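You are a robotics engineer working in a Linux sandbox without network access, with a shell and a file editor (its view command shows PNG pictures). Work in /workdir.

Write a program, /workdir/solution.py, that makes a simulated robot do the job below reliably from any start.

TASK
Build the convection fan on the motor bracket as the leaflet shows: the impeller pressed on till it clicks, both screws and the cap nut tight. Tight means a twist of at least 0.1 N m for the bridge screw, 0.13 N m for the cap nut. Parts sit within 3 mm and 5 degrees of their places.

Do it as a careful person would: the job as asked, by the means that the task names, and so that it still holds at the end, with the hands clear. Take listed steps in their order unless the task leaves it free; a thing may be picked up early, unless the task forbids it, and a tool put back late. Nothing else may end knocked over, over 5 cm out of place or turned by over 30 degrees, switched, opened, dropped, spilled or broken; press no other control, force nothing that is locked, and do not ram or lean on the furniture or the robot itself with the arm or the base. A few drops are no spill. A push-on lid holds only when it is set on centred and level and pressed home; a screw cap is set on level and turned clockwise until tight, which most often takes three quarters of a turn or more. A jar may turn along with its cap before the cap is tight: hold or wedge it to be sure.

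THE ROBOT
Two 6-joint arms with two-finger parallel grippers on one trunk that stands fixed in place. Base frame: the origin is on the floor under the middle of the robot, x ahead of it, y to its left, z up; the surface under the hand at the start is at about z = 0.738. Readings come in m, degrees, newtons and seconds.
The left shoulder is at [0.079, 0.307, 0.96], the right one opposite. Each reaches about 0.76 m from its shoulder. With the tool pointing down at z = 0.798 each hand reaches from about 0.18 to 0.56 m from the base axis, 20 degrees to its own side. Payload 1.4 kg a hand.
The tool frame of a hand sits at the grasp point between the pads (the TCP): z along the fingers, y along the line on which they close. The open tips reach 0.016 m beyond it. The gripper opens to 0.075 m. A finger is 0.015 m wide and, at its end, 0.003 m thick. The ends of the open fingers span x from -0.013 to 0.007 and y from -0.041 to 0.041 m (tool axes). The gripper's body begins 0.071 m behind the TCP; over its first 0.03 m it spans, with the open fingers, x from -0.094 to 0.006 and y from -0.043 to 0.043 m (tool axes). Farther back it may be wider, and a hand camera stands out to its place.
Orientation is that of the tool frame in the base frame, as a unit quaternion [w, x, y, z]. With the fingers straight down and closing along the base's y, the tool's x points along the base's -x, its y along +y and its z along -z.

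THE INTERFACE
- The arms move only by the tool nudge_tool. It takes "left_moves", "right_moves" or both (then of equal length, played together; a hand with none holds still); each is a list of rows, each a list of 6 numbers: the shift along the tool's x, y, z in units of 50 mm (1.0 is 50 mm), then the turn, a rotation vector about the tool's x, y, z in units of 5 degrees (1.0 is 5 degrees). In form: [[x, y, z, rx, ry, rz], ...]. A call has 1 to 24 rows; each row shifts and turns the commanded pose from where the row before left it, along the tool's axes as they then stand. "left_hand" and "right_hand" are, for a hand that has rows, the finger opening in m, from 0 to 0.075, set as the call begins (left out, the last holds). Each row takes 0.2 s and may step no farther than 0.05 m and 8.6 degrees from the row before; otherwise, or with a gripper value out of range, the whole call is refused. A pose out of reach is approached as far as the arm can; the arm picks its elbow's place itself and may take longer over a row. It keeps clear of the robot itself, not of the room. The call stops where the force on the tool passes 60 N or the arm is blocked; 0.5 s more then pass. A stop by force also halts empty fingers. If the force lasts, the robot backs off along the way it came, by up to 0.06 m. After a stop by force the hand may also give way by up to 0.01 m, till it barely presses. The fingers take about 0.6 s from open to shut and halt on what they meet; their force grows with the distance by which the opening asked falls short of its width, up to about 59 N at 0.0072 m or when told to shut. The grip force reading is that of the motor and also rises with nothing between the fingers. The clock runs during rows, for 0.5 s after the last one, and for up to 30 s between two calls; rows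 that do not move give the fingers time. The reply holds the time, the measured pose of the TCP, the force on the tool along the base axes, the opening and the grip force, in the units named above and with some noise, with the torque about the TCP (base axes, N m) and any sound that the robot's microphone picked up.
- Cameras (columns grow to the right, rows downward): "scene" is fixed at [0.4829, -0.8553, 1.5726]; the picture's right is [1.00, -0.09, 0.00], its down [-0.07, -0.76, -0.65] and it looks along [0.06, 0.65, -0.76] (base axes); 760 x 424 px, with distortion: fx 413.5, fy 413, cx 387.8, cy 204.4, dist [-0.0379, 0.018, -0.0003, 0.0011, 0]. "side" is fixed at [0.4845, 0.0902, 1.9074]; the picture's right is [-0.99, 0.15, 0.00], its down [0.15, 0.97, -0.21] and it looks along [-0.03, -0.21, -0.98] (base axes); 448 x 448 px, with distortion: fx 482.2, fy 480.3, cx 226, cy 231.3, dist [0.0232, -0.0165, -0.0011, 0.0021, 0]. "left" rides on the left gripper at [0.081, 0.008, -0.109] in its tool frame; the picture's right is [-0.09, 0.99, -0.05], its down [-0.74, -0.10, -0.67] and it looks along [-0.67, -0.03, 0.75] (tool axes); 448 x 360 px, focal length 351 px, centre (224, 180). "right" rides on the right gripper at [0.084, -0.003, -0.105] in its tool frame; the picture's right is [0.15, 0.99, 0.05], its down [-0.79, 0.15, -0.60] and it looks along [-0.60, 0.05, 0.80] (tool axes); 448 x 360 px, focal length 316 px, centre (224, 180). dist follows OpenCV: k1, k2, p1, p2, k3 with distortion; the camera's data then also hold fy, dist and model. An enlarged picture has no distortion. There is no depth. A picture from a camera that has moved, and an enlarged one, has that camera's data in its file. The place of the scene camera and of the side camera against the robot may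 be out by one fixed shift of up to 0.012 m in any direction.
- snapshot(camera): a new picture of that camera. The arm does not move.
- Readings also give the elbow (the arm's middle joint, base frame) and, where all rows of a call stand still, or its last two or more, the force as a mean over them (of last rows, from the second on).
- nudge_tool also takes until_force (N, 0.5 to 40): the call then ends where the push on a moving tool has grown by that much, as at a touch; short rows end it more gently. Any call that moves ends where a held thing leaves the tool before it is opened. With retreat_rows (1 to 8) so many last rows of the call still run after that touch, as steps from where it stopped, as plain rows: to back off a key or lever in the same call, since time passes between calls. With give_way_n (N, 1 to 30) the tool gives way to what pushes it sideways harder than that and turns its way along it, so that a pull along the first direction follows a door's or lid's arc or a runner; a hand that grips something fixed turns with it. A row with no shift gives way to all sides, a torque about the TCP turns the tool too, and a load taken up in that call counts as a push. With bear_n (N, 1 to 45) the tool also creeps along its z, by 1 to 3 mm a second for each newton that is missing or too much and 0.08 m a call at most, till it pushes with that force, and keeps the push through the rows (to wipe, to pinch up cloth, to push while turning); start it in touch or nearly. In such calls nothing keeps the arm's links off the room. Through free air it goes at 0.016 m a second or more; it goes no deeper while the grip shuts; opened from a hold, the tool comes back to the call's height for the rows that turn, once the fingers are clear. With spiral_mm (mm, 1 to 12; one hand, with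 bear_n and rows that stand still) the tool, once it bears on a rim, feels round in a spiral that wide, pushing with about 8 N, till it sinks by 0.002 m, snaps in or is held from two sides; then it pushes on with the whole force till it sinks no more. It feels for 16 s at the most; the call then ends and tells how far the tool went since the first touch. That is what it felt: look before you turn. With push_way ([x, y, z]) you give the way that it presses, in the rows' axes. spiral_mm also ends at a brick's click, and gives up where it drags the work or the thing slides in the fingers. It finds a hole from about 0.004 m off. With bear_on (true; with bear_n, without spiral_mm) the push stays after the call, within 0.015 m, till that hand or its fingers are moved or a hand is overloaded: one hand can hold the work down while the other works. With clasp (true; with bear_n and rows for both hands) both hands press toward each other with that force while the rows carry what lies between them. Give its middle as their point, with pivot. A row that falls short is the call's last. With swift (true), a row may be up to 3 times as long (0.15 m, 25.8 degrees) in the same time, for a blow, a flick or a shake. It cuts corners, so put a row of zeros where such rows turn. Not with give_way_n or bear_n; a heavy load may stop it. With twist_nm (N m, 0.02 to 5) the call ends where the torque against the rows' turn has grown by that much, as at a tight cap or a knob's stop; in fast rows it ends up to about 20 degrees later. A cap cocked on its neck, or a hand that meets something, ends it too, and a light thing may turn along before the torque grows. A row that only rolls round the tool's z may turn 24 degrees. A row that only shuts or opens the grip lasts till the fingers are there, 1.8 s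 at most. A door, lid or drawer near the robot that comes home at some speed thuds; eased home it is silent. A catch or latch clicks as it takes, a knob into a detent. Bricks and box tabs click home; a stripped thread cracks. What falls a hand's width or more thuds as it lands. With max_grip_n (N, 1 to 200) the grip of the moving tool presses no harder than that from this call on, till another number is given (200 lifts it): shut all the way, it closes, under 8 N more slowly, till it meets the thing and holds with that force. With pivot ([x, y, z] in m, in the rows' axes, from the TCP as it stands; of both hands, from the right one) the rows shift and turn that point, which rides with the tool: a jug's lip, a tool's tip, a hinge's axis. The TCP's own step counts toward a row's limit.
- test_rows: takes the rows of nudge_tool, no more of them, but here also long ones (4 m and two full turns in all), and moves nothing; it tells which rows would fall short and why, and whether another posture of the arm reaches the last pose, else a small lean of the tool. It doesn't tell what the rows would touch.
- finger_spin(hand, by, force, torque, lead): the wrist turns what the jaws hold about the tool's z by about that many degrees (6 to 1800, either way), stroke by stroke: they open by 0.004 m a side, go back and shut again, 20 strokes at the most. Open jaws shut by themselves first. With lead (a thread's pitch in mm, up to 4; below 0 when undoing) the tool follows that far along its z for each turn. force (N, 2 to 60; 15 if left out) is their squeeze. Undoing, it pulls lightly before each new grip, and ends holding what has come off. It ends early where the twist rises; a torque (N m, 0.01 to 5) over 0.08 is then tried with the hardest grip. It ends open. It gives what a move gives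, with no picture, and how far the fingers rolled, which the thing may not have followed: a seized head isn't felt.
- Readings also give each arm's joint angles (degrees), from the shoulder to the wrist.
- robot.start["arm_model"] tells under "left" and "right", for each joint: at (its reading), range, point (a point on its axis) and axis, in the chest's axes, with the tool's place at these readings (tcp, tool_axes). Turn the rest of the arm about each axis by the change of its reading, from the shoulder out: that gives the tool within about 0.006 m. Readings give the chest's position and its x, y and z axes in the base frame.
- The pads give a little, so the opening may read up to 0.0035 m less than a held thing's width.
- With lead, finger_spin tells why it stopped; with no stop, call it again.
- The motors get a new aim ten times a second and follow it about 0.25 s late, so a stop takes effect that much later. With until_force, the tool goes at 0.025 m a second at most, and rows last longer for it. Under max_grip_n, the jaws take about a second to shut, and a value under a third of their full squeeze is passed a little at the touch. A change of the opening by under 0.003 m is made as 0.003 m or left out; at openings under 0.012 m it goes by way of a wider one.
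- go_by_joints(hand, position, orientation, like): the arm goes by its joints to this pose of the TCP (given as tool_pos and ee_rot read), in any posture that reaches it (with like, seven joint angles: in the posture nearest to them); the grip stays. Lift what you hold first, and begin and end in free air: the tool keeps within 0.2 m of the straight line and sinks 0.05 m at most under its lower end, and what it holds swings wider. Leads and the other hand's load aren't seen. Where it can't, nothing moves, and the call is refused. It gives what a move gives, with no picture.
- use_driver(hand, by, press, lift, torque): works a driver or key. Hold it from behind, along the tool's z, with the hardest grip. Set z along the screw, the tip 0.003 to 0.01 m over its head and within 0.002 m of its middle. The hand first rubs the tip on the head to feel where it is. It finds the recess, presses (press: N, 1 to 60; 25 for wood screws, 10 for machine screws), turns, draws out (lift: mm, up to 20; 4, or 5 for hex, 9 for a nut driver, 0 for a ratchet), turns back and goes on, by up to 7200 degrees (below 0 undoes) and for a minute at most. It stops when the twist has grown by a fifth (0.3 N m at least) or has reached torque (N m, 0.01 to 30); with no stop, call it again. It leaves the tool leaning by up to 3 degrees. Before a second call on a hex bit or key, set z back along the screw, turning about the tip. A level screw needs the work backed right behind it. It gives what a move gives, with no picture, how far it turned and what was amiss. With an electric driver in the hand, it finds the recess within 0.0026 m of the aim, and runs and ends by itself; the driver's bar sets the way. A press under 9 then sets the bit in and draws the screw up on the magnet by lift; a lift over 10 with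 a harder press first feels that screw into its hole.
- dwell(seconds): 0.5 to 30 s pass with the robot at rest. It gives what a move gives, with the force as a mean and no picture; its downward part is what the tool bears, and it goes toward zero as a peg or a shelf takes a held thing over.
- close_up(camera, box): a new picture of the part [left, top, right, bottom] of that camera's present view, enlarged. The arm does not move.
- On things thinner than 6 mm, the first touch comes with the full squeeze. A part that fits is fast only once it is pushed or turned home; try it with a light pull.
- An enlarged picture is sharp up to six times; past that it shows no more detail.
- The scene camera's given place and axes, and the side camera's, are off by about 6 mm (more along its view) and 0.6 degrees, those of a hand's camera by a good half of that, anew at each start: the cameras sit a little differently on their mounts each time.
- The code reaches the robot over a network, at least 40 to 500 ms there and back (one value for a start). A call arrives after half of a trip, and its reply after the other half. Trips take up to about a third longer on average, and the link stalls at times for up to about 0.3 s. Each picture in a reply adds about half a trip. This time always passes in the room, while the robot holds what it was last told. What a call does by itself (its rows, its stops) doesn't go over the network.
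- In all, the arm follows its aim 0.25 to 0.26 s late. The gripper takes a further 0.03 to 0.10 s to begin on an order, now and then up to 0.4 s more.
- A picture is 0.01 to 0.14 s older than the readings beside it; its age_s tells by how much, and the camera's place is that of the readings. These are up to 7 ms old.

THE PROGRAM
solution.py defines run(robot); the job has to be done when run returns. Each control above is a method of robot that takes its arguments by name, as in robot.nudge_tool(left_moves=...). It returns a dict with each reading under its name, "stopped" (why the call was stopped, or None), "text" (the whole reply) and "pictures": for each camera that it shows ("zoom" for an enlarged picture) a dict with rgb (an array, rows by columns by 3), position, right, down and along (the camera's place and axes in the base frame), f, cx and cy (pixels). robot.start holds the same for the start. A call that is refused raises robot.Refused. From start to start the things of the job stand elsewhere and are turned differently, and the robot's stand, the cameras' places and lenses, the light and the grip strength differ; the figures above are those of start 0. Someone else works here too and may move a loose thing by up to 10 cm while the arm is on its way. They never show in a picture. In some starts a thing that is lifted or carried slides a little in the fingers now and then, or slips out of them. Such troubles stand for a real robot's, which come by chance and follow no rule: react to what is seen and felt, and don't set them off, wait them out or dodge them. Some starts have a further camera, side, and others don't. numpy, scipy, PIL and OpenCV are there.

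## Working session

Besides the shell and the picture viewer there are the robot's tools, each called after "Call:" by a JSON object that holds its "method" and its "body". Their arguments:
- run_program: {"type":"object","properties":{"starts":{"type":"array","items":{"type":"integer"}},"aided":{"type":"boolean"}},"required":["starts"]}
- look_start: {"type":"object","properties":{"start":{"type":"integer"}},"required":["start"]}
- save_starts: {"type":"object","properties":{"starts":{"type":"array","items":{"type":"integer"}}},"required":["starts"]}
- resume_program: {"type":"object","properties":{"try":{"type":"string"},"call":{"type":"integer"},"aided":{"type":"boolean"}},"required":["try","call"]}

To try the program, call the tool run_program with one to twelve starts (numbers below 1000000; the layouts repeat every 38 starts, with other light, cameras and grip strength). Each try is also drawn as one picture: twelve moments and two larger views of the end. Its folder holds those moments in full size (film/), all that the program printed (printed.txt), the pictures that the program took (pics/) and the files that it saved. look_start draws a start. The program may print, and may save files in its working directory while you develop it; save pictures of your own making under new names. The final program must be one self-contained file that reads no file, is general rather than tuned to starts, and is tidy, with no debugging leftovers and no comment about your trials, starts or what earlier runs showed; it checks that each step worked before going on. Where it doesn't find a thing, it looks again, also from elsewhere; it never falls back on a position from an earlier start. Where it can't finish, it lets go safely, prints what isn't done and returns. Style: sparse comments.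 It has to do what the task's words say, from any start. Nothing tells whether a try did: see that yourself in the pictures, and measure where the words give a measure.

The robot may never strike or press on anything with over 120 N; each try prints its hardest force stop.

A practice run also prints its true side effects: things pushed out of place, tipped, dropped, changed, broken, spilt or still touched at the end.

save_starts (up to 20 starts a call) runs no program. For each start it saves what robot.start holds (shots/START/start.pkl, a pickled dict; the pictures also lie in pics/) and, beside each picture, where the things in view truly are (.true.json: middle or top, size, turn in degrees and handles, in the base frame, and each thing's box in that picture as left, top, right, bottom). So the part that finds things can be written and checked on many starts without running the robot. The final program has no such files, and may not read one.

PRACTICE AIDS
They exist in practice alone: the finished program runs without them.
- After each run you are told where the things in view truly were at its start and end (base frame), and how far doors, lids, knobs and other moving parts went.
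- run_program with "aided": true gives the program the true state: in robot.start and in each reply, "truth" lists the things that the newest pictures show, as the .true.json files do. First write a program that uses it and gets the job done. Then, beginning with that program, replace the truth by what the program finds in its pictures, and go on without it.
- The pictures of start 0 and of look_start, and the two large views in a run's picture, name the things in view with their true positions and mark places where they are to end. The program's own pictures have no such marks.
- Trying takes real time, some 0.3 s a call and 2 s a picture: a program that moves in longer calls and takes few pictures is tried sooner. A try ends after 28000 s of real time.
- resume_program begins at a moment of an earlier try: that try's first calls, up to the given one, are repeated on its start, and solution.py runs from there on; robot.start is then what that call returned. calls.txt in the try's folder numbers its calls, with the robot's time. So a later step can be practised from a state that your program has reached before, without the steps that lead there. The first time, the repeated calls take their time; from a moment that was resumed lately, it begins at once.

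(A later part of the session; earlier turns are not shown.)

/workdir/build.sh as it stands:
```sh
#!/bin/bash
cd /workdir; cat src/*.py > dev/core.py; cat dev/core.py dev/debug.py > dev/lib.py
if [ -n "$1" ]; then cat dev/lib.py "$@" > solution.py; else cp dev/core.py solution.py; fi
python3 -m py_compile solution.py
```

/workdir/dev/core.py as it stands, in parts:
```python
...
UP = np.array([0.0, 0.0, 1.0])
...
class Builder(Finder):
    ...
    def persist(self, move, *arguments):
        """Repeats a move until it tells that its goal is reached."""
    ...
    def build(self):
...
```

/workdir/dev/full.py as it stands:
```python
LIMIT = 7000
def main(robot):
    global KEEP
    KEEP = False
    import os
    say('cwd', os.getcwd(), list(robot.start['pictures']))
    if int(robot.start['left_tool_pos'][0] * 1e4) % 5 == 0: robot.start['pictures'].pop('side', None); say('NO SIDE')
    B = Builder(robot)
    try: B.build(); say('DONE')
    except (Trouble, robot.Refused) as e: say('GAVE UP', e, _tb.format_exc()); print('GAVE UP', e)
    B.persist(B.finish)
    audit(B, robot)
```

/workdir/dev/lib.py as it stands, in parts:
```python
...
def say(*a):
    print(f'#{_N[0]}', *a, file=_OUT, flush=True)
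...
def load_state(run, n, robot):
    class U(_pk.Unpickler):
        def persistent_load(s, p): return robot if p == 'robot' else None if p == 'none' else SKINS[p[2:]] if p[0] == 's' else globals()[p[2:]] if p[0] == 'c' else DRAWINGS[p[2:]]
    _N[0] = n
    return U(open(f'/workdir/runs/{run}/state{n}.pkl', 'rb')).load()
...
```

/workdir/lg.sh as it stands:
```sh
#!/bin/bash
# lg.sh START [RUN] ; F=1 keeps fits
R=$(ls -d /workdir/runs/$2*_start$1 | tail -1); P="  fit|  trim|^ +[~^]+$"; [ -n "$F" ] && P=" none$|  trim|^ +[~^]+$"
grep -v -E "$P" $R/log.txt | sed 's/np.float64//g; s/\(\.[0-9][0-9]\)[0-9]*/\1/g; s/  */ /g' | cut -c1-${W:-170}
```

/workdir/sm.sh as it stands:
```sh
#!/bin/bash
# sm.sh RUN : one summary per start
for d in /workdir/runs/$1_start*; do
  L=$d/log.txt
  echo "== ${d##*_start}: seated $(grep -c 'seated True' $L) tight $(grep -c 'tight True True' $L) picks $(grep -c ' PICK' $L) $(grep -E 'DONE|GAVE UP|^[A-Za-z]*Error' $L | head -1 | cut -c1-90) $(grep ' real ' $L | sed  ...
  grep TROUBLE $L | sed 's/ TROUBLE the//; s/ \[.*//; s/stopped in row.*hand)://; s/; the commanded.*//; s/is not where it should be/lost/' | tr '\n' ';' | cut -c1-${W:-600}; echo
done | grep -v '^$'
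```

Call:
{"method": "resume_program", "body": {"try": "044_start62", "call": 165, "aided": true}}

```text
start 62: the program ran to its end; ended at 371 s after 30 calls; force stops 0; side effects: none; picture: runs/046_start62/film.png
truly, at the start (base frame, m): motor bracket middle [0.658, 0.049, 0.774], turned -66.0 degrees; long spacer middle [0.661, -0.078, 0.753], turned -179.0 degrees; short spacer middle [0.417, 0.201, 0.751], turned 79.0 degrees; long spacer middle [0.562, 0.3, 0.753], turned 79.0 degrees; short spacer middle [0.694, -0.331, 0.751], turned 94.0 degrees; motor rotor middle [0.419, 0.04, 0.805], turned 137.0 degrees; motor stator middle [0.571, 0.201, 0.76], turned -69.0 degrees; thrust bush middle [0.546, 0.032, 0.751], turned -91.0 degrees; bearing bridge middle [0.501, 0.032, 0.75], turned -50.0 degrees; cooling disc middle [0.455, -0.024, 0.751], turned -2.0 degrees; shaft collar middle [0.53, 0.382, 0.751], turned 129.0 degrees; fiber washer middle [0.497, 0.141, 0.761], turned -126.0 degrees; bridge screw middle [0.459, 0.086, 0.749], turned 62.0 degrees; bridge screw middle [0.689, 0.299, 0.749], turned 60.0 degrees; fan impeller middle [0.556, -0.213, 0.754], turned -36.0 degrees; cap nut middle [0.584, -0.373, 0.754], turned 122.0 degrees
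truly, at the end (base frame, m): motor bracket middle [0.405, 0.199, 0.774], turned -87.0 degrees; long spacer middle [0.661, -0.078, 0.753], turned -179.0 degrees; short spacer middle [0.392, 0.329, 0.751], turned 91.0 degrees; long spacer middle [0.562, 0.3, 0.753], turned 79.0 degrees; short spacer middle [0.694, -0.331, 0.751], turned 94.0 degrees; motor rotor middle [0.419, 0.04, 0.805], turned 137.0 degrees; motor stator middle [0.571, 0.201, 0.76], turned -69.0 degrees; thrust bush middle [0.546, 0.032, 0.751], turned -91.0 degrees; bearing bridge middle [0.501, 0.032, 0.75], turned -50.0 degrees; cooling disc middle [0.455, -0.024, 0.751], turned -2.0 degrees; shaft collar middle [0.53, 0.382, 0.751], turned 129.0 degrees; fiber washer middle [0.497, 0.141, 0.761], turned -126.0 degrees; bridge screw middle [0.459, 0.086, 0.749], turned 62.0 degrees; bridge screw middle [0.639, 0.268, 0.749], turned 73.0 degrees; fan impeller middle [0.556, -0.213, 0.754], turned -36.0 degrees; cap nut middle [0.584, -0.373, 0.754], turned 122.0 degrees
```

```bash
cd /workdir && ./lg.sh 62 046 | cut -c1-200 | tail -22
cat > dev/res.py <<'E'
def main(robot):
    global KEEP
    KEEP = False
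    B = load_state('044_start43', 1224, robot)
    try: B.build(); say('DONE')
    except (Trouble, robot.Refused) as e: say('GAVE UP', e, _tb.format_exc()); print('GAVE UP', e)
    B.persist(B.finish)
E
./build.sh dev/res.py
```

```text
#165 CHECKPOINT
#165 prepare impeller [(0.01), (0.01)]
#165 prepare screw [14.0, 14.0]
#165 DRAW screw left [30. 45. 60.] [12.66 12.66 -8. ] [-31.82 -31.82 0. ] 11.07 [([459, 86, 749], 62.0, 76), ([689, 299, 749], 60.0, 76)]
#181 draw [ 9.54 21.17 5.21] [3.5, -0.9, 0.5] [([459, 86, 749], 62.0, 76), ([689, 299, 749], 59.0, 76)]
#182 drawn [-23.46 -6.55 5.71] [3.7, -0.7, 0.2] [([459, 86, 749], 62.0, 76), ([671, 272, 751], 62.0, 92)]
#184 shifted screw False
#184 CHECKPOINT
#184 prepare screw [14.0, 14.0]
#184 DRAW screw left [20. 45. 60.] [16.59 4.44 -8. ] [-43.47 -11.65 0. ] 9.23 [([459, 86, 749], 62.0, 76), ([671, 272, 749], 110.0, 76)]
#192 draw [8.06 8.06 3.35] [-0.6, -0.6, 2.9] [([459, 86, 749], 62.0, 76), ([671, 272, 749], 110.0, 76)]
#193 drawn [-31.62 -3.05 7.33] [3.5, -1.4, -1.0] [([459, 86, 749], 62.0, 76), ([639, 268, 749], 70.0, 75)]
#195 shifted screw False
#195 CHECKPOINT
#195 prepare screw [(5.18), (3.68)]
#195 prepare nut [(0.01), (0.01)]
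#195 prepare stator [(0.38), (0.38)]
#195 DONE
#195 holds [463.05 82.63 744.55] [(0.0), (0.1), (0.3), (0.5), (1.6), (2.1), (2.3), (5.8), (6.0), (6.1), (6.5)] 1.66
#195 holds [641.53 260.78 744.41] [(5.2)] inf
#195 real 100.92 cpu 48.92 MB 137
```

Call:
{"method": "resume_program", "body": {"try": "044_start43", "call": 1224, "aided": true}}

```text
start 43: the program ran to its end; ended at 2385 s after 227 calls; force stops 0; side effects: none; picture: runs/047_start43/film.png
truly, at the start (base frame, m): motor bracket middle [0.524, -0.02, 0.769], turned 173.0 degrees; long spacer middle [0.329, -0.099, 0.748], turned 17.0 degrees; short spacer middle [0.455, 0.245, 0.746], turned 118.0 degrees; long spacer middle [0.382, 0.024, 0.748], turned 166.0 degrees; short spacer middle [0.56, -0.202, 0.746], turned 73.0 degrees; motor rotor middle [0.316, 0.03, 0.8], turned -81.0 degrees; motor stator middle [0.454, 0.412, 0.755], turned -13.0 degrees; thrust bush middle [0.49, 0.216, 0.745], turned -61.0 degrees; bearing bridge middle [0.383, -0.191, 0.745], turned 10.0 degrees; cooling disc middle [0.378, -0.078, 0.746], turned -90.0 degrees; shaft collar middle [0.385, -0.151, 0.746], turned -99.0 degrees; fiber washer middle [0.367, -0.326, 0.754], turned -105.0 degrees; bridge screw middle [0.466, 0.126, 0.744], turned 105.0 degrees; bridge screw middle [0.503, 0.284, 0.744], turned 67.0 degrees; fan impeller middle [0.553, -0.325, 0.749], turned 155.0 degrees; cap nut middle [0.473, -0.167, 0.749], turned -172.0 degrees
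truly, at the end (base frame, m): motor bracket middle [0.388, 0.142, 0.769], turned -176.0 degrees; long spacer middle [0.362, 0.14, 0.755], turned -63.0 degrees; short spacer middle [0.413, 0.143, 0.789], turned 47.0 degrees; long spacer middle [0.414, 0.144, 0.755], turned 48.0 degrees; short spacer middle [0.361, 0.14, 0.788], turned 56.0 degrees; motor rotor middle [0.388, 0.142, 0.807], turned -147.0 degrees; motor stator middle [0.372, 0.14, 0.777], turned -175.0 degrees; thrust bush middle [0.388, 0.142, 0.788], turned -161.0 degrees; bearing bridge middle [0.388, 0.142, 0.799], turned 4.0 degrees; cooling disc middle [0.388, 0.142, 0.819], turned -138.0 degrees; shaft collar middle [0.388, 0.142, 0.831], turned -99.0 degrees; fiber washer middle [0.389, 0.142, 0.853], turned -67.0 degrees; bridge screw middle [0.362, 0.14, 0.799], turned 23.0 degrees; bridge screw middle [0.413, 0.143, 0.799], turned -48.0 degrees; fan impeller middle [0.388, 0.142, 0.846], turned -163.0 degrees; cap nut middle [0.388, 0.142, 0.864], turned -117.0 degrees
```

```bash
cd /workdir && ./lg.sh 43 047 | grep -v "regrip\|stroke\|confirm\|cand\|prove\|CHECKP" | cut -c1-150 | head -60
```

```text
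#1224 MOUNT nut left short 0.0 q [-26.72 31.64 -2.82 60.67 1.27 12.27]
#1225 REPLY nudge_tool stopped in row 7 (left hand): the held thing left the tool; the commanded pose is now the measured one ['stopped in row 7 (left
#1227 TROUBLE the left arm was stopped: stopped in row 7 (left hand): the held thing left the tool; the commanded pose is now the measured one []
#1233 SEARCH nut [array([ 0.33, -0.03, 0.88])] False [([378, -67, 753], 105.0, 85)]
#1236 FOUND nut [377.82 -67.92 753.72] -0.0 None [([378, -67, 753], 105.0, 85)]
#1236 PLAN nut inf
#1236 halfway nut 11 12.81 inf
#1236 PICK nut [372.49 -70.67 753.74] right tilt 0.0 room 10.00 cost 0.00 Style(x=0, z=7, width=26.3, floor=0, cost=0, axis=None, turn=0, lean=0) q [3
#1247 pick miss [ 0.51 -0.78 -1.77]
#1248 width 25.8 57.7 [([379, -67, 753], 106.0, 85)]
#1249 SET DOWN nut [333. -35.2 750.19] 6.12e-17 q [ 52.3 41.94 9.41 36.31 -1.46 -70.87]
#1251 shifted nut False
#1251 TROUBLE the nut has slid in the fingers []
#1253 SET DOWN nut [355.2 7. 750.19] 6.12e-17 q [44.42 46.84 -1.27 40.4 4.07 72.11]
#1259 lower [0.49 0.46 1.12] [0.4, 0.5, 1.8] [([350, 14, 754], 63.0, 91)]
#1264 PLAN nut 12.47
#1264 halfway nut 10 10.47 10.47
#1264 PICK nut [356.04 6.49 750.2 ] left tilt 50.0 room 10.00 cost 0.68 Style(x=0, z=7, width=26.3, floor=0, cost=0, axis=None, turn=0, lean=0) q [-49
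#1273 pick miss [ 0.84 -0.12 1.17]
#1274 width 26.0 58.1 [([352, 12, 753], 49.0, 85)]
#1275 MOUNT nut left short 0.0 q [-47.7 39.86 1.33 65.81 -34.7 60.66]
#1278 shifted nut False
#1290 peck nut [0.61 1.31 0.11] [0.0, 0.7, 1.6] T(-2,-2,127 y-100 t4)
#1291 wiggled [0.85 4.27 0.99] T(-2,-5,127 y-101 t6)
#1295 peck nut [-1.5 0.64 -3.27] [-0.3, 1.6, 0.5] T(-1,-2,123 y-101 t5)
#1296 stuck -3.0 [2.07 1.74 2.59] [-0.8, -1.0, 2.9] T(-3,-2,123 y-101 t6)
#1299 slid 0.0 [0.2 0.1 1.03] [-0.1, -0.1, 1.2] T(-1,0,122 y-100 t1)
#1305 seated True [ 0.32 -0.04 123.3 ] [ 0.24 -0.09] T(-1,0,122 y-100 t0)
#1305 WEDGE [-123.55 65. -90. ] -126.50 0.75
#1314 TIGHTEN left 71.37 -120.62
#1446 shifted impeller False
#1447 tight True True [ 0.1 -0.26 116.71] T(-3,1,116 y-128 t2)
#1449 DONE
#1451 real 886.25 cpu 21.58 MB 133
```

```bash
cd /workdir && ./build.sh dev/full.py && cp -r src src_048 && cp dev/lib.py dev/lib048.py && df -h /workdir | tail -1
```

```text
/dev/vda        252G   20G   63G  24% /
```

Call:
{"method": "run_program", "body": {"starts": [47,50,51,53,55,56,57,59,60,61,63,64], "aided": true}}

```text
start 47: the program ran to its end; ended at 2194 s after 1216 calls; force stops 0; side effects: none; picture: runs/048_start47/film.png
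truly, at the start (base frame, m): motor bracket middle [0.599, -0.032, 0.762], turned 77.0 degrees; long spacer middle [0.715, 0.171, 0.741], turned 155.0 degrees; short spacer middle [0.414, 0.15, 0.739], turned 28.0 degrees; long spacer middle [0.427, 0.06, 0.741], turned 79.0 degrees; short spacer middle [0.476, 0.036, 0.739], turned -8.0 degrees; motor rotor middle [0.483, 0.408, 0.793], turned 152.0 degrees; motor stator middle [0.515, 0.206, 0.748], turned 172.0 degrees; thrust bush middle [0.392, -0.095, 0.739], turned -72.0 degrees; bearing bridge middle [0.372, -0.209, 0.738], turned 51.0 degrees; cooling disc middle [0.442, -0.065, 0.739], turned 61.0 degrees; shaft collar middle [0.496, -0.211, 0.739], turned -88.0 degrees; fiber washer middle [0.327, -0.353, 0.748], turned -65.0 degrees; bridge screw middle [0.421, 0.339, 0.738], turned 84.0 degrees; bridge screw middle [0.472, 0.262, 0.738], turned -146.0 degrees; fan impeller middle [0.462, -0.384, 0.742], turned 154.0 degrees; cap nut middle [0.334, -0.133, 0.742], turned 61.0 degrees
truly, at the end (base frame, m): motor bracket middle [0.417, 0.088, 0.762], turned 60.0 degrees; long spacer middle [0.429, 0.111, 0.748], turned -148.0 degrees; short spacer middle [0.404, 0.066, 0.782], turned -20.0 degrees; long spacer middle [0.404, 0.066, 0.748], turned 146.0 degrees; short spacer middle [0.43, 0.111, 0.782], turned 102.0 degrees; motor rotor middle [0.417, 0.088, 0.8], turned 85.0 degrees; motor stator middle [0.425, 0.101, 0.771], turned 60.0 degrees; thrust bush middle [0.417, 0.088, 0.782], turned -90.0 degrees; bearing bridge middle [0.417, 0.087, 0.792], turned 60.0 degrees; cooling disc middle [0.417, 0.088, 0.812], turned 38.0 degrees; shaft collar middle [0.417, 0.088, 0.824], turned -81.0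 degrees; fiber washer middle [0.417, 0.088, 0.847], turned 2.0 degrees; bridge screw middle [0.43, 0.111, 0.793], turned 98.0 degrees; bridge screw middle [0.404, 0.065, 0.793], turned -5.0 degrees; fan impeller middle [0.417, 0.088, 0.84], turned -98.0 degrees; cap nut middle [0.417, 0.088, 0.858], turned 130.0 degrees

start 50: the program ran to its end; ended at 2210 s after 1291 calls; force stops 1, the hardest at 60 N; side effects: none; picture: runs/048_start50/film.png
truly, at the start (base frame, m): motor bracket middle [0.485, -0.071, 0.765], turned -96.0 degrees; long spacer middle [0.516, -0.269, 0.744], turned 155.0 degrees; short spacer middle [0.392, 0.058, 0.742], turned 51.0 degrees; long spacer middle [0.377, -0.167, 0.744], turned -109.0 degrees; short spacer middle [0.283, -0.363, 0.742], turned -34.0 degrees; motor rotor middle [0.343, -0.032, 0.796], turned -131.0 degrees; motor stator middle [0.511, 0.079, 0.751], turned -91.0 degrees; thrust bush middle [0.588, 0.234, 0.742], turned 130.0 degrees; bearing bridge middle [0.38, 0.0, 0.741], turned 143.0 degrees; cooling disc middle [0.459, -0.201, 0.742], turned 158.0 degrees; shaft collar middle [0.477, 0.33, 0.742], turned -70.0 degrees; fiber washer middle [0.629, -0.226, 0.75], turned 125.0 degrees; bridge screw middle [0.582, 0.104, 0.74], turned -95.0 degrees; bridge screw middle [0.634, 0.002, 0.74], turned -97.0 degrees; fan impeller middle [0.464, -0.406, 0.745], turned 148.0 degrees; cap nut middle [0.302, -0.303, 0.745], turned 150.0 degrees
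truly, at the end (base frame, m): motor bracket middle [0.412, 0.175, 0.765], turned -101.0 degrees; long spacer middle [0.406, 0.15, 0.751], turned -136.0 degrees; short spacer middle [0.417, 0.2, 0.785], turned 131.0 degrees; long spacer middle [0.417, 0.201, 0.751], turned 3.0 degrees; short spacer middle [0.406, 0.149, 0.785], turned 98.0 degrees; motor rotor middle [0.411, 0.175, 0.803], turned -106.0 degrees; motor stator middle [0.408, 0.159, 0.773], turned -101.0 degrees; thrust bush middle [0.411, 0.175, 0.785], turned -151.0 degrees; bearing bridge middle [0.412, 0.176, 0.795], turned 78.0 degrees; cooling disc middle [0.411, 0.175, 0.815], turned 179.0 degrees; shaft collar middle [0.411, 0.175, 0.827], turned -99.0 degrees; fiber washer middle [0.411, 0.175, 0.85], turned 141.0 degrees; bridge screw middle [0.407, 0.15, 0.796], turned -91.0 degrees; bridge screw middle [0.417, 0.201, 0.796], turned 54.0 degrees; fan impeller middle [0.412, 0.175, 0.843], turned -166.0 degrees; cap nut middle [0.412, 0.175, 0.86], turned 179.0 degrees

start 51: the program ran to its end; ended at 2550 s after 1437 calls; force stops 0; side effects: none; picture: runs/048_start51/film.png
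truly, at the start (base frame, m): motor bracket middle [0.493, -0.016, 0.77], turned -92.0 degrees; long spacer middle [0.345, -0.047, 0.749], turned 141.0 degrees; short spacer middle [0.425, -0.155, 0.747], turned 122.0 degrees; long spacer middle [0.258, 0.256, 0.749], turned -172.0 degrees; short spacer middle [0.344, -0.391, 0.747], turned -80.0 degrees; motor rotor middle [0.587, -0.048, 0.801], turned 51.0 degrees; motor stator middle [0.312, 0.08, 0.756], turned 168.0 degrees; thrust bush middle [0.378, -0.03, 0.746], turned 136.0 degrees; bearing bridge middle [0.45, -0.209, 0.746], turned 9.0 degrees; cooling disc middle [0.378, -0.092, 0.747], turned 178.0 degrees; shaft collar middle [0.491, -0.352, 0.747], turned -1.0 degrees; fiber washer middle [0.622, -0.142, 0.756], turned -42.0 degrees; bridge screw middle [0.311, 0.179, 0.745], turned 160.0 degrees; bridge screw middle [0.438, 0.183, 0.745], turned -61.0 degrees; fan impeller middle [0.674, -0.29, 0.75], turned 150.0 degrees; cap nut middle [0.307, -0.167, 0.75], turned -135.0 degrees
truly, at the end (base frame, m): motor bracket middle [0.321, 0.048, 0.77], turned -133.0 degrees; long spacer middle [0.339, 0.067, 0.756], turned 144.0 degrees; short spacer middle [0.339, 0.066, 0.79], turned 158.0 degrees; long spacer middle [0.302, 0.029, 0.756], turned 131.0 degrees; short spacer middle [0.303, 0.028, 0.79], turned -28.0 degrees; motor rotor middle [0.321, 0.048, 0.808], turned 53.0 degrees; motor stator middle [0.31, 0.036, 0.778], turned -133.0 degrees; thrust bush middle [0.321, 0.048, 0.789], turned 129.0 degrees; bearing bridge middle [0.321, 0.048, 0.8], turned 46.0 degrees; cooling disc middle [0.321, 0.048, 0.82], turned 173.0 degrees; shaft collar middle [0.321, 0.048, 0.832], turned 55.0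 degrees; fiber washer middle [0.321, 0.048, 0.855], turned 19.0 degrees; fan impeller middle [0.321, 0.048, 0.848], turned -122.0 degrees; cap nut middle [0.321, 0.048, 0.865], turned 178.0 degrees; return box lid flap middle [0.35, 0.605, 0.743], turned to 0.0 degrees (shut 90.0, open 0.0); return box right lid wing middle [0.232, 0.681, 0.743], turned to 0.0 degrees (shut 90.0, open 0.0)
truly, parts that move: return box lid flap turns from 90 (shut) to 0 (open) degrees: 0 at the start, 0 to 0 on the way, 0 at the end; return box right lid wing turns from 90 (shut) to 0 (open) degrees: 0 at the start, 0 to 0 on the way, 0 at the end

start 53: the program ran to its end; ended at 966 s after 513 calls; force stops 0; side effects: none; picture: runs/048_start53/film.png
truly, at the start (base frame, m): motor bracket middle [0.346, -0.109, 0.766], turned 178.0 degrees; long spacer middle [0.263, -0.356, 0.745], turned -176.0 degrees; short spacer middle [0.51, -0.101, 0.743], turned -133.0 degrees; long spacer middle [0.516, 0.11, 0.745], turned 119.0 degrees; short spacer middle [0.317, 0.14, 0.743], turned -38.0 degrees; motor rotor middle [0.552, -0.17, 0.797], turned 16.0 degrees; motor stator middle [0.407, 0.014, 0.752], turned -174.0 degrees; thrust bush middle [0.293, 0.034, 0.743], turned 10.0 degrees; bearing bridge middle [0.364, 0.075, 0.742], turned -173.0 degrees; cooling disc middle [0.432, -0.215, 0.743], turned -45.0 degrees; shaft collar middle [0.518, -0.22, 0.743], turned -88.0 degrees; fiber washer middle [0.337, -0.251, 0.752], turned 82.0 degrees; bridge screw middle [0.474, -0.127, 0.741], turned 82.0 degrees; bridge screw middle [0.507, 0.143, 0.741], turned 145.0 degrees; fan impeller middle [0.475, -0.4, 0.746], turned -159.0 degrees; cap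 nut middle [0.388, -0.313, 0.746], turned -105.0 degrees
truly, at the end (base frame, m): motor bracket middle [0.341, -0.084, 0.766], turned 138.0 degrees; long spacer middle [0.322, -0.066, 0.752], turned -21.0 degrees; short spacer middle [0.321, -0.066, 0.786], turned -154.0 degrees; long spacer middle [0.361, -0.102, 0.752], turned 112.0 degrees; short spacer middle [0.36, -0.101, 0.786], turned -42.0 degrees; motor rotor middle [0.341, -0.084, 0.804], turned 51.0 degrees; motor stator middle [0.329, -0.073, 0.775], turned 138.0 degrees; thrust bush middle [0.341, -0.084, 0.786], turned 1.0 degrees; bearing bridge middle [0.341, -0.084, 0.797], turned 137.0 degrees; cooling disc middle [0.432, -0.215, 0.743], turned -45.0 degrees; shaft collar middle [0.518, -0.22, 0.743], turned -88.0 degrees; fiber washer middle [0.337, -0.251, 0.752], turned 82.0 degrees; bridge screw middle [0.474, -0.127, 0.741], turned 82.0 degrees; bridge screw middle [0.358, -0.102, 0.802], turned 132.0 degrees; fan impeller middle [0.475, -0.4, 0.746], turned -159.0 degrees; cap nut middle [0.388, -0.313, 0.746], turned -105.0 degrees
GAVE UP the screw cannot be taken where it lies

start 55: the program ran to its end; ended at 2744 s after 1314 calls; force stops 0; side effects: none; picture: runs/048_start55/film.png
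truly, at the start (base frame, m): motor bracket middle [0.535, -0.09, 0.778], turned -91.0 degrees; long spacer middle [0.411, -0.079, 0.757], turned 55.0 degrees; short spacer middle [0.321, -0.242, 0.755], turned -84.0 degrees; long spacer middle [0.569, -0.266, 0.757], turned -176.0 degrees; short spacer middle [0.386, -0.239, 0.755], turned 143.0 degrees; motor rotor middle [0.515, -0.206, 0.808], turned 22.0 degrees; motor stator middle [0.468, 0.157, 0.763], turned -76.0 degrees; thrust bush middle [0.661, 0.262, 0.754], turned 127.0 degrees; bearing bridge middle [0.374, -0.181, 0.753], turned 135.0 degrees; cooling disc middle [0.355, -0.301, 0.755], turned -24.0 degrees; shaft collar middle [0.675, -0.066, 0.755], turned 120.0 degrees; fiber washer middle [0.392, -0.014, 0.764], turned -101.0 degrees; bridge screw middle [0.555, 0.068, 0.753], turned -52.0 degrees; bridge screw middle [0.646, 0.109, 0.753], turned -106.0 degrees; fan impeller middle [0.493, -0.433, 0.758], turned -7.0 degrees; cap nut middle [0.345, -0.436, 0.757], turned -6.0 degrees
truly, at the end (base frame, m): motor bracket middle [0.418, -0.141, 0.778], turned -56.0 degrees; long spacer middle [0.403, -0.119, 0.764], turned -4.0 degrees; short spacer middle [0.403, -0.121, 0.797], turned -39.0 degrees; long spacer middle [0.433, -0.164, 0.764], turned 169.0 degrees; short spacer middle [0.431, -0.163, 0.797], turned 135.0 degrees; motor rotor middle [0.418, -0.141, 0.815], turned 37.0 degrees; motor stator middle [0.426, -0.154, 0.786], turned -56.0 degrees; thrust bush middle [0.417, -0.141, 0.797], turned 54.0 degrees; bearing bridge middle [0.417, -0.141, 0.808], turned 123.0 degrees; cooling disc middle [0.417, -0.141, 0.828], turned -23.0 degrees; shaft collar middle [0.418, -0.141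, 0.84], turned 114.0 degrees; fiber washer middle [0.418, -0.141, 0.862], turned -136.0 degrees; fan impeller middle [0.418, -0.141, 0.855], turned 30.0 degrees; cap nut middle [0.418, -0.141, 0.873], turned 30.0 degrees; cross screwdriver middle [0.543, -0.714, 0.862], turned 106.0 degrees; burnt element middle [0.321, -0.808, 0.764], turned -122.0 degrees

start 56: the program ran to its end; ended at 2567 s after 1533 calls; force stops 0; side effects: none; picture: runs/048_start56/film.png
truly, at the start (base frame, m): motor bracket middle [0.478, -0.203, 0.777], turned -112.0 degrees; long spacer middle [0.29, -0.347, 0.756], turned -114.0 degrees; short spacer middle [0.429, 0.013, 0.754], turned 74.0 degrees; long spacer middle [0.332, -0.554, 0.756], turned -154.0 degrees; short spacer middle [0.355, -0.371, 0.754], turned -87.0 degrees; motor rotor middle [0.65, -0.185, 0.807], turned 54.0 degrees; motor stator middle [0.611, 0.215, 0.762], turned 161.0 degrees; thrust bush middle [0.524, -0.315, 0.753], turned 138.0 degrees; bearing bridge middle [0.44, -0.051, 0.752], turned -43.0 degrees; cooling disc middle [0.331, -0.12, 0.754], turned -100.0 degrees; shaft collar middle [0.355, -0.253, 0.754], turned -85.0 degrees; fiber washer middle [0.452, -0.433, 0.762], turned -97.0 degrees; bridge screw middle [0.523, -0.081, 0.752], turned 5.0 degrees; bridge screw middle [0.431, -0.038, 0.761], turned 11.0 degrees; fan impeller middle [0.507, -0.561, 0.757], turned 53.0 degrees; cap nut middle [0.368, 0.061, 0.756], turned -148.0 degrees
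truly, at the end (base frame, m): motor bracket middle [0.354, -0.118, 0.777], turned -78.0 degrees; long spacer middle [0.349, -0.092, 0.762], turned -66.0 degrees; short spacer middle [0.36, -0.142, 0.796], turned 101.0 degrees; long spacer middle [0.359, -0.143, 0.762], turned -150.0 degrees; short spacer middle [0.35, -0.093, 0.796], turned -41.0 degrees; motor rotor middle [0.354, -0.117, 0.814], turned 34.0 degrees; motor stator middle [0.357, -0.134, 0.785], turned -79.0 degrees; thrust bush middle [0.354, -0.117, 0.796], turned 142.0 degrees; bearing bridge middle [0.354, -0.117, 0.806], turned -79.0 degrees; cooling disc middle [0.354, -0.117, 0.826], turned -146.0 degrees; shaft collar middle [0.354, -0.117, 0.838], turned -93.0 degrees; fiber washer middle [0.354, -0.117, 0.861], turned -112.0 degrees; bridge screw middle [0.36, -0.143, 0.807], turned -168.0 degrees; bridge screw middle [0.349, -0.092, 0.807], turned -84.0 degrees; fan impeller middle [0.354, -0.117, 0.854], turned 169.0 degrees; cap nut middle [0.354, -0.117, 0.872], turned 169.0 degrees

start 57: the program ran to its end; ended at 2296 s after 1278 calls; force stops 0; side effects: none; picture: runs/048_start57/film.png
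truly, at the start (base frame, m): motor bracket middle [0.462, 0.008, 0.77], turned -12.0 degrees; long spacer middle [0.28, -0.132, 0.749], turned 167.0 degrees; short spacer middle [0.237, -0.193, 0.747], turned 162.0 degrees; long spacer middle [0.368, 0.362, 0.749], turned -163.0 degrees; short spacer middle [0.54, 0.43, 0.747], turned -135.0 degrees; motor rotor middle [0.312, 0.19, 0.801], turned 17.0 degrees; motor stator middle [0.416, 0.2, 0.756], turned -177.0 degrees; thrust bush middle [0.294, 0.02, 0.747], turned -96.0 degrees; bearing bridge middle [0.307, 0.118, 0.746], turned -66.0 degrees; cooling disc middle [0.427, -0.15, 0.747], turned -95.0 degrees; shaft collar middle [0.293, -0.23, 0.747], turned -83.0 degrees; fiber washer middle [0.547, 0.113, 0.757], turned 112.0 degrees; bridge screw middle [0.425, 0.242, 0.745], turned -77.0 degrees; bridge screw middle [0.265, 0.279, 0.746], turned 69.0 degrees; fan impeller middle [0.489, -0.327, 0.75], turned 67.0 degrees; cap nut middle [0.394, -0.088, 0.75], turned 168.0 degrees
truly, at the end (base frame, m): motor bracket middle [0.315, -0.016, 0.77], turned -44.0 degrees; long spacer middle [0.334, -0.035, 0.756], turned -142.0 degrees; short spacer middle [0.296, 0.001, 0.79], turned 176.0 degrees; long spacer middle [0.297, 0.001, 0.756], turned 156.0 degrees; short spacer middle [0.334, -0.034, 0.79], turned 158.0 degrees; motor rotor middle [0.314, -0.016, 0.808], turned -24.0 degrees; motor stator middle [0.327, -0.027, 0.778], turned -44.0 degrees; thrust bush middle [0.315, -0.016, 0.79], turned -130.0 degrees; bearing bridge middle [0.314, -0.016, 0.8], turned -44.0 degrees; cooling disc middle [0.314, -0.017, 0.82], turned -61.0 degrees; shaft collar middle [0.314, -0.017, 0.832], turned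 -69.0 degrees; fiber washer middle [0.314, -0.017, 0.855], turned 31.0 degrees; bridge screw middle [0.296, 0.002, 0.801], turned 116.0 degrees; bridge screw middle [0.333, -0.034, 0.801], turned -125.0 degrees; fan impeller middle [0.314, -0.017, 0.848], turned 86.0 degrees; cap nut middle [0.314, -0.017, 0.866], turned -139.0 degrees

start 59: the program ran to its end; ended at 2007 s after 1113 calls; force stops 0; side effects: none; picture: runs/048_start59/film.png
truly, at the start (base frame, m): motor bracket middle [0.523, -0.044, 0.771], turned -172.0 degrees; long spacer middle [0.482, -0.194, 0.75], turned -79.0 degrees; short spacer middle [0.362, 0.188, 0.748], turned -11.0 degrees; long spacer middle [0.368, 0.329, 0.75], turned 174.0 degrees; short spacer middle [0.394, -0.241, 0.748], turned 141.0 degrees; motor rotor middle [0.529, 0.137, 0.802], turned 126.0 degrees; motor stator middle [0.415, 0.173, 0.757], turned 95.0 degrees; thrust bush middle [0.409, -0.104, 0.748], turned 113.0 degrees; bearing bridge middle [0.32, -0.149, 0.747], turned -57.0 degrees; cooling disc middle [0.417, -0.165, 0.748], turned 76.0 degrees; shaft collar middle [0.416, 0.087, 0.748], turned -115.0 degrees; fiber washer middle [0.332, 0.045, 0.757], turned 113.0 degrees; bridge screw middle [0.434, 0.415, 0.747], turned 120.0 degrees; bridge screw middle [0.331, 0.127, 0.747], turned 164.0 degrees; fan impeller middle [0.43, -0.381, 0.751], turned 88.0 degrees; cap nut middle [0.308, -0.334, 0.751], turned -123.0 degrees
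truly, at the end (base frame, m): motor bracket middle [0.399, -0.071, 0.771], turned 136.0 degrees; long spacer middle [0.417, -0.09, 0.757], turned -69.0 degrees; short spacer middle [0.38, -0.053, 0.791], turned -41.0 degrees; long spacer middle [0.38, -0.053, 0.757], turned 123.0 degrees; short spacer middle [0.417, -0.089, 0.791], turned 122.0 degrees; motor rotor middle [0.399, -0.071, 0.809], turned 80.0 degrees; motor stator middle [0.388, -0.06, 0.78], turned 136.0 degrees; thrust bush middle [0.4, -0.071, 0.791], turned 110.0 degrees; bearing bridge middle [0.4, -0.071, 0.801], turned -44.0 degrees; cooling disc middle [0.399, -0.071, 0.821], turned 50.0 degrees; shaft collar middle [0.399, -0.071, 0.833], turned -148.0 degrees; fiber washer middle [0.4, -0.071, 0.856], turned 69.0 degrees; bridge screw middle [0.38, -0.053, 0.802], turned 176.0 degrees; fan impeller middle [0.399, -0.071, 0.849], turned 105.0 degrees; cap nut middle [0.4, -0.071, 0.867], turned -90.0 degrees; return box right lid wing middle [0.399, 0.682, 0.744], turned to 0.0 degrees (shut 90.0, open 0.0)
truly, parts that move: return box right lid wing turns from 90 (shut) to 0 (open) degrees: 0 at the start, 0 to 0 on the way, 0 at the end

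start 60: the program ran to its end; ended at 987 s after 479 calls; force stops 0; side effects: none; picture: runs/048_start60/film.png
truly, at the start (base frame, m): motor bracket middle [0.473, -0.002, 0.777], turned -104.0 degrees; long spacer middle [0.323, 0.051, 0.756], turned -148.0 degrees; short spacer middle [0.536, 0.233, 0.754], turned 107.0 degrees; long spacer middle [0.357, -0.102, 0.756], turned 119.0 degrees; short spacer middle [0.42, -0.213, 0.754], turned 115.0 degrees; motor rotor middle [0.55, 0.109, 0.808], turned -64.0 degrees; motor stator middle [0.442, 0.187, 0.763], turned -88.0 degrees; thrust bush middle [0.346, 0.03, 0.753], turned 167.0 degrees; bearing bridge middle [0.358, 0.214, 0.753], turned -107.0 degrees; cooling disc middle [0.332, -0.214, 0.754], turned 6.0 degrees; shaft collar middle [0.352, -0.157, 0.754], turned 123.0 degrees; fiber washer middle [0.61, -0.181, 0.764], turned 88.0 degrees; bridge screw middle [0.604, 0.219, 0.752], turned 10.0 degrees; bridge screw middle [0.358, 0.089, 0.752], turned -119.0 degrees; fan impeller middle [0.556, -0.316, 0.757], turned -90.0 degrees; cap nut middle [0.43, -0.389, 0.757], turned -138.0 degrees
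truly, at the end (base frame, m): motor bracket middle [0.387, -0.07, 0.777], turned -56.0 degrees; long spacer middle [0.342, 0.141, 0.756], turned -148.0 degrees; short spacer middle [0.536, 0.233, 0.754], turned 107.0 degrees; long spacer middle [0.373, -0.049, 0.763], turned 157.0 degrees; short spacer middle [0.42, -0.213, 0.754], turned 115.0 degrees; motor rotor middle [0.55, 0.109, 0.808], turned -64.0 degrees; motor stator middle [0.374, -0.317, 0.763], turned 179.0 degrees; thrust bush middle [0.478, -0.229, 0.753], turned -153.0 degrees; bearing bridge middle [0.353, -0.418, 0.753], turned 150.0 degrees; cooling disc middle [0.332, -0.214, 0.754], turned 6.0 degrees; shaft collar middle [0.352, -0.157, 0.754], turned 123.0 degrees; fiber washer middle [0.61, -0.181, 0.764], turned 88.0 degrees; bridge screw middle [0.604, 0.219, 0.752], turned 10.0 degrees; bridge screw middle [0.469, -0.178, 0.752], turned 134.0 degrees; fan impeller middle [0.556, -0.316, 0.757], turned -90.0 degrees; cap nut middle [0.43, -0.389, 0.757], turned -138.0 degrees
GAVE UP the long spacer is not where it should be

start 61: the program ran to its end; ended at 2649 s after 1472 calls; force stops 0; side effects: none; picture: runs/048_start61/film.png
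truly, at the start (base frame, m): motor bracket middle [0.598, -0.108, 0.779], turned -106.0 degrees; long spacer middle [0.704, -0.115, 0.758], turned -99.0 degrees; short spacer middle [0.519, -0.195, 0.756], turned 20.0 degrees; long spacer middle [0.5, -0.09, 0.758], turned -178.0 degrees; short spacer middle [0.373, -0.348, 0.756], turned 116.0 degrees; motor rotor middle [0.395, 0.019, 0.809], turned 88.0 degrees; motor stator middle [0.545, 0.086, 0.764], turned -92.0 degrees; thrust bush middle [0.511, -0.343, 0.755], turned -19.0 degrees; bearing bridge middle [0.44, -0.348, 0.754], turned -52.0 degrees; cooling disc middle [0.484, -0.141, 0.756], turned -82.0 degrees; shaft collar middle [0.509, -0.377, 0.756], turned -112.0 degrees; fiber washer middle [0.549, -0.272, 0.765], turned -103.0 degrees; bridge screw middle [0.554, 0.148, 0.754], turned -95.0 degrees; bridge screw middle [0.609, 0.243, 0.754], turned 100.0 degrees; fan impeller middle [0.662, -0.39, 0.759], turned 1.0 degrees; cap nut middle [0.466, 0.189, 0.758], turned -55.0 degrees
truly, at the end (base frame, m): motor bracket middle [0.433, -0.157, 0.779], turned -79.0 degrees; long spacer middle [0.437, -0.183, 0.765], turned -167.0 degrees; short spacer middle [0.428, -0.132, 0.798], turned 45.0 degrees; long spacer middle [0.427, -0.132, 0.765], turned -59.0 degrees; motor rotor middle [0.432, -0.157, 0.816], turned 35.0 degrees; motor stator middle [0.435, -0.173, 0.787], turned -79.0 degrees; thrust bush middle [0.433, -0.157, 0.798], turned -35.0 degrees; bearing bridge middle [0.432, -0.156, 0.809], turned 101.0 degrees; cooling disc middle [0.432, -0.157, 0.829], turned -85.0 degrees; shaft collar middle [0.432, -0.157, 0.841], turned -91.0 degrees; fiber washer middle [0.432, -0.157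, 0.863], turned -172.0 degrees; bridge screw middle [0.427, -0.131, 0.809], turned 159.0 degrees; bridge screw middle [0.438, -0.182, 0.809], turned -122.0 degrees; fan impeller middle [0.432, -0.157, 0.856], turned 21.0 degrees; cap nut middle [0.432, -0.157, 0.874], turned -9.0 degrees; burnt element middle [0.442, -0.806, 0.765], turned -46.0 degrees

start 63: the program ran to its end; ended at 2801 s after 1743 calls; force stops 0; side effects: none; picture: runs/048_start63/film.png
truly, at the start (base frame, m): motor bracket middle [0.482, -0.01, 0.767], turned -21.0 degrees; long spacer middle [0.348, -0.256, 0.746], turned -146.0 degrees; short spacer middle [0.38, 0.024, 0.744], turned -53.0 degrees; long spacer middle [0.311, 0.015, 0.746], turned -150.0 degrees; short spacer middle [0.623, -0.141, 0.744], turned -27.0 degrees; motor rotor middle [0.468, 0.324, 0.797], turned 93.0 degrees; motor stator middle [0.343, 0.204, 0.752], turned 14.0 degrees; thrust bush middle [0.327, 0.33, 0.743], turned 78.0 degrees; bearing bridge middle [0.452, -0.278, 0.742], turned -81.0 degrees; cooling disc middle [0.46, -0.152, 0.744], turned 86.0 degrees; shaft collar middle [0.453, 0.255, 0.744], turned -147.0 degrees; fiber washer middle [0.577, -0.136, 0.753], turned 104.0 degrees; bridge screw middle [0.484, 0.456, 0.742], turned -10.0 degrees; bridge screw middle [0.277, 0.256, 0.742], turned -143.0 degrees; fan impeller middle [0.587, -0.325, 0.747], turned -100.0 degrees; cap nut middle [0.336, -0.102, 0.746], turned -2.0 degrees
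truly, at the end (base frame, m): motor bracket middle [0.352, 0.018, 0.767], turned 57.0 degrees; long spacer middle [0.337, -0.004, 0.752], turned -102.0 degrees; short spacer middle [0.338, -0.003, 0.786], turned -92.0 degrees; long spacer middle [0.367, 0.04, 0.752], turned 178.0 degrees; short spacer middle [0.367, 0.039, 0.786], turned 12.0 degrees; motor rotor middle [0.352, 0.018, 0.804], turned 88.0 degrees; motor stator middle [0.361, 0.032, 0.775], turned 57.0 degrees; bearing bridge middle [0.352, 0.017, 0.796], turned 56.0 degrees; cooling disc middle [0.352, 0.018, 0.816], turned 126.0 degrees; fiber washer middle [0.352, 0.018, 0.851], turned 135.0 degrees; bridge screw middle [0.366, 0.04, 0.797], turned 133.0 degrees; fan impeller middle [0.352, 0.018, 0.844], turned 42.0 degrees; cap nut middle [0.352, 0.018, 0.862], turned -47.0 degrees; screw block middle [0.372, 0.382, 0.747], turned -55.0 degrees; return box lid flap middle [0.396, 0.655, 0.739], turned to 0.0 degrees (shut 90.0, open 0.0); electric cross screwdriver middle [0.61, 0.359, 0.897], turned -51.0 degrees
truly, parts that move: return box lid flap turns from 90 (shut) to 0 (open) degrees: 0 at the start, 0 to 0 on the way, 0 at the end

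start 64: the program ran to its end; ended at 2312 s after 1201 calls; force stops 0; side effects: none; picture: runs/048_start64/film.png
truly, at the start (base frame, m): motor bracket middle [0.426, 0.047, 0.766], turned 1.0 degrees; long spacer middle [0.36, -0.314, 0.745], turned -61.0 degrees; short spacer middle [0.31, -0.049, 0.743], turned 150.0 degrees; long spacer middle [0.383, -0.052, 0.745], turned 45.0 degrees; short spacer middle [0.295, 0.175, 0.743], turned -52.0 degrees; motor rotor middle [0.421, 0.246, 0.797], turned -98.0 degrees; motor stator middle [0.251, 0.351, 0.752], turned -171.0 degrees; thrust bush middle [0.253, 0.206, 0.742], turned -90.0 degrees; bearing bridge middle [0.364, 0.206, 0.742], turned -74.0 degrees; cooling disc middle [0.447, -0.052, 0.743], turned -110.0 degrees; shaft collar middle [0.449, -0.146, 0.743], turned -68.0 degrees; fiber washer middle [0.353, -0.27, 0.752], turned -81.0 degrees; bridge screw middle [0.408, 0.462, 0.741], turned 130.0 degrees; bridge screw middle [0.341, 0.466, 0.741], turned -123.0 degrees; fan impeller middle [0.525, -0.263, 0.746], turned 179.0 degrees; cap nut middle [0.408, -0.152, 0.746], turned -4.0 degrees
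truly, at the end (base frame, m): motor bracket middle [0.351, 0.021, 0.766], turned 46.0 degrees; long spacer middle [0.334, 0.002, 0.752], turned -9.0 degrees; short spacer middle [0.334, 0.003, 0.786], turned 157.0 degrees; long spacer middle [0.369, 0.039, 0.752], turned 100.0 degrees; short spacer middle [0.37, 0.039, 0.786], turned -32.0 degrees; motor rotor middle [0.351, 0.021, 0.804], turned -129.0 degrees; motor stator middle [0.363, 0.033, 0.774], turned 46.0 degrees; thrust bush middle [0.351, 0.021, 0.785], turned -91.0 degrees; bearing bridge middle [0.351, 0.02, 0.796], turned 45.0 degrees; cooling disc middle [0.351, 0.021, 0.816], turned -110.0 degrees; shaft collar middle [0.351, 0.021, 0.828], turned -61.0 degrees; fiber washer middle [0.351, 0.021, 0.851], turned -47.0 degrees; bridge screw middle [0.333, 0.002, 0.796], turned -62.0 degrees; bridge screw middle [0.369, 0.04, 0.796], turned 85.0 degrees; fan impeller middle [0.351, 0.021, 0.844], turned 156.0 degrees; cap nut middle [0.351, 0.021, 0.861], turned -39.0 degrees
```

```bash
cd /workdir && ./sm.sh 048 | cut -c1-400
```

```text
== 47: seated 15 tight 3 picks 19 #1213 DONE #1216 real 4785 cpu 141 MB 269
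== 50: seated 15 tight 3 picks 20 #1288 DONE #1291 real 4770 cpu 134 MB 271
#589 left arm was stopped:  the force on the tool passed its limit at 60 N (the readings are from after the stop);
== 51: seated 15 tight 3 picks 25 #1435 DONE #1437 real 5268 cpu 227 MB 246
#1068 impeller does not go on;#1130 washer has moved;#1144 grip on the washer missed;#1148 washer lost;#1168 washer lost;#1193 washer has moved;#1199 washer lost;#1234 washer lost;
== 53: seated 8 tight 0 picks 11 #510 GAVE UP the screw cannot be taken where it lies Traceback (most recent call last): #513 real 1387 cpu 298 MB 255
#340 short spacer has moved;#489 screw is not home;#493 screw cannot be taken where it lies;#497 screw cannot be taken where it lies;#500 screw cannot be taken where it lies;#504 screw cannot be taken where it lies;#507 screw cannot be taken where it lies;#510 screw cannot be taken where it lies;
== 55: seated 15 tight 3 picks 21 #1311 DONE #1314 real 5800 cpu 138 MB 270
== 56: seated 15 tight 3 picks 22 #1530 DONE #1533 real 5063 cpu 185 MB 251
#391 left arm was stopped:  the held thing left the tool;#894 screw does not go on;#1160 disc does not go on;#1229 right arm was stopped:  the held thing left the tool;
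== 57: seated 15 tight 3 picks 19 #1276 DONE #1278 real 5209 cpu 230 MB 242
#280 stator lost;#504 right arm was stopped: out of reach;#519 right arm was stopped: out of reach;#534 right arm was stopped: out of reach;
== 59: seated 15 tight 3 picks 18 #1111 DONE #1113 real 4492 cpu 157 MB 268
#135 disc lost;
== 60: seated 1 tight 0 picks 17 #462 GAVE UP the long spacer is not where it should be Traceback (most recent call last): #479 real 1187 cpu 227 MB 246
#194 long spacer has moved;#297 long spacer has moved;#317 long spacer cannot be made out between the fingers;#324 long spacer cannot be made out between the fingers;#336 long spacer lost;#354 long spacer cannot be made out between the fingers;#366 long spacer lost;#389 long spacer lost;#415 long spacer lost;#438 long spacer lost;#462 long spacer lost;#464 long spacer lost;
== 61: seated 15 tight 3 picks 25 #1469 DONE #1472 real 5152 cpu 137 MB 274
#152 long spacer has moved;#344 stator does not go on;#420 stator does not go on;#484 stator does not go on;#1242 nut lost;#1248 nut has moved;
== 63: seated 15 tight 3 picks 21 #1740 DONE #1743 real 5474 cpu 255 MB 279
#422 long spacer lost;#1173 screw has moved;
== 64: seated 15 tight 3 picks 18 #1199 DONE #1201 real 5030 cpu 247 MB 271
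#142 short spacer lost;
```

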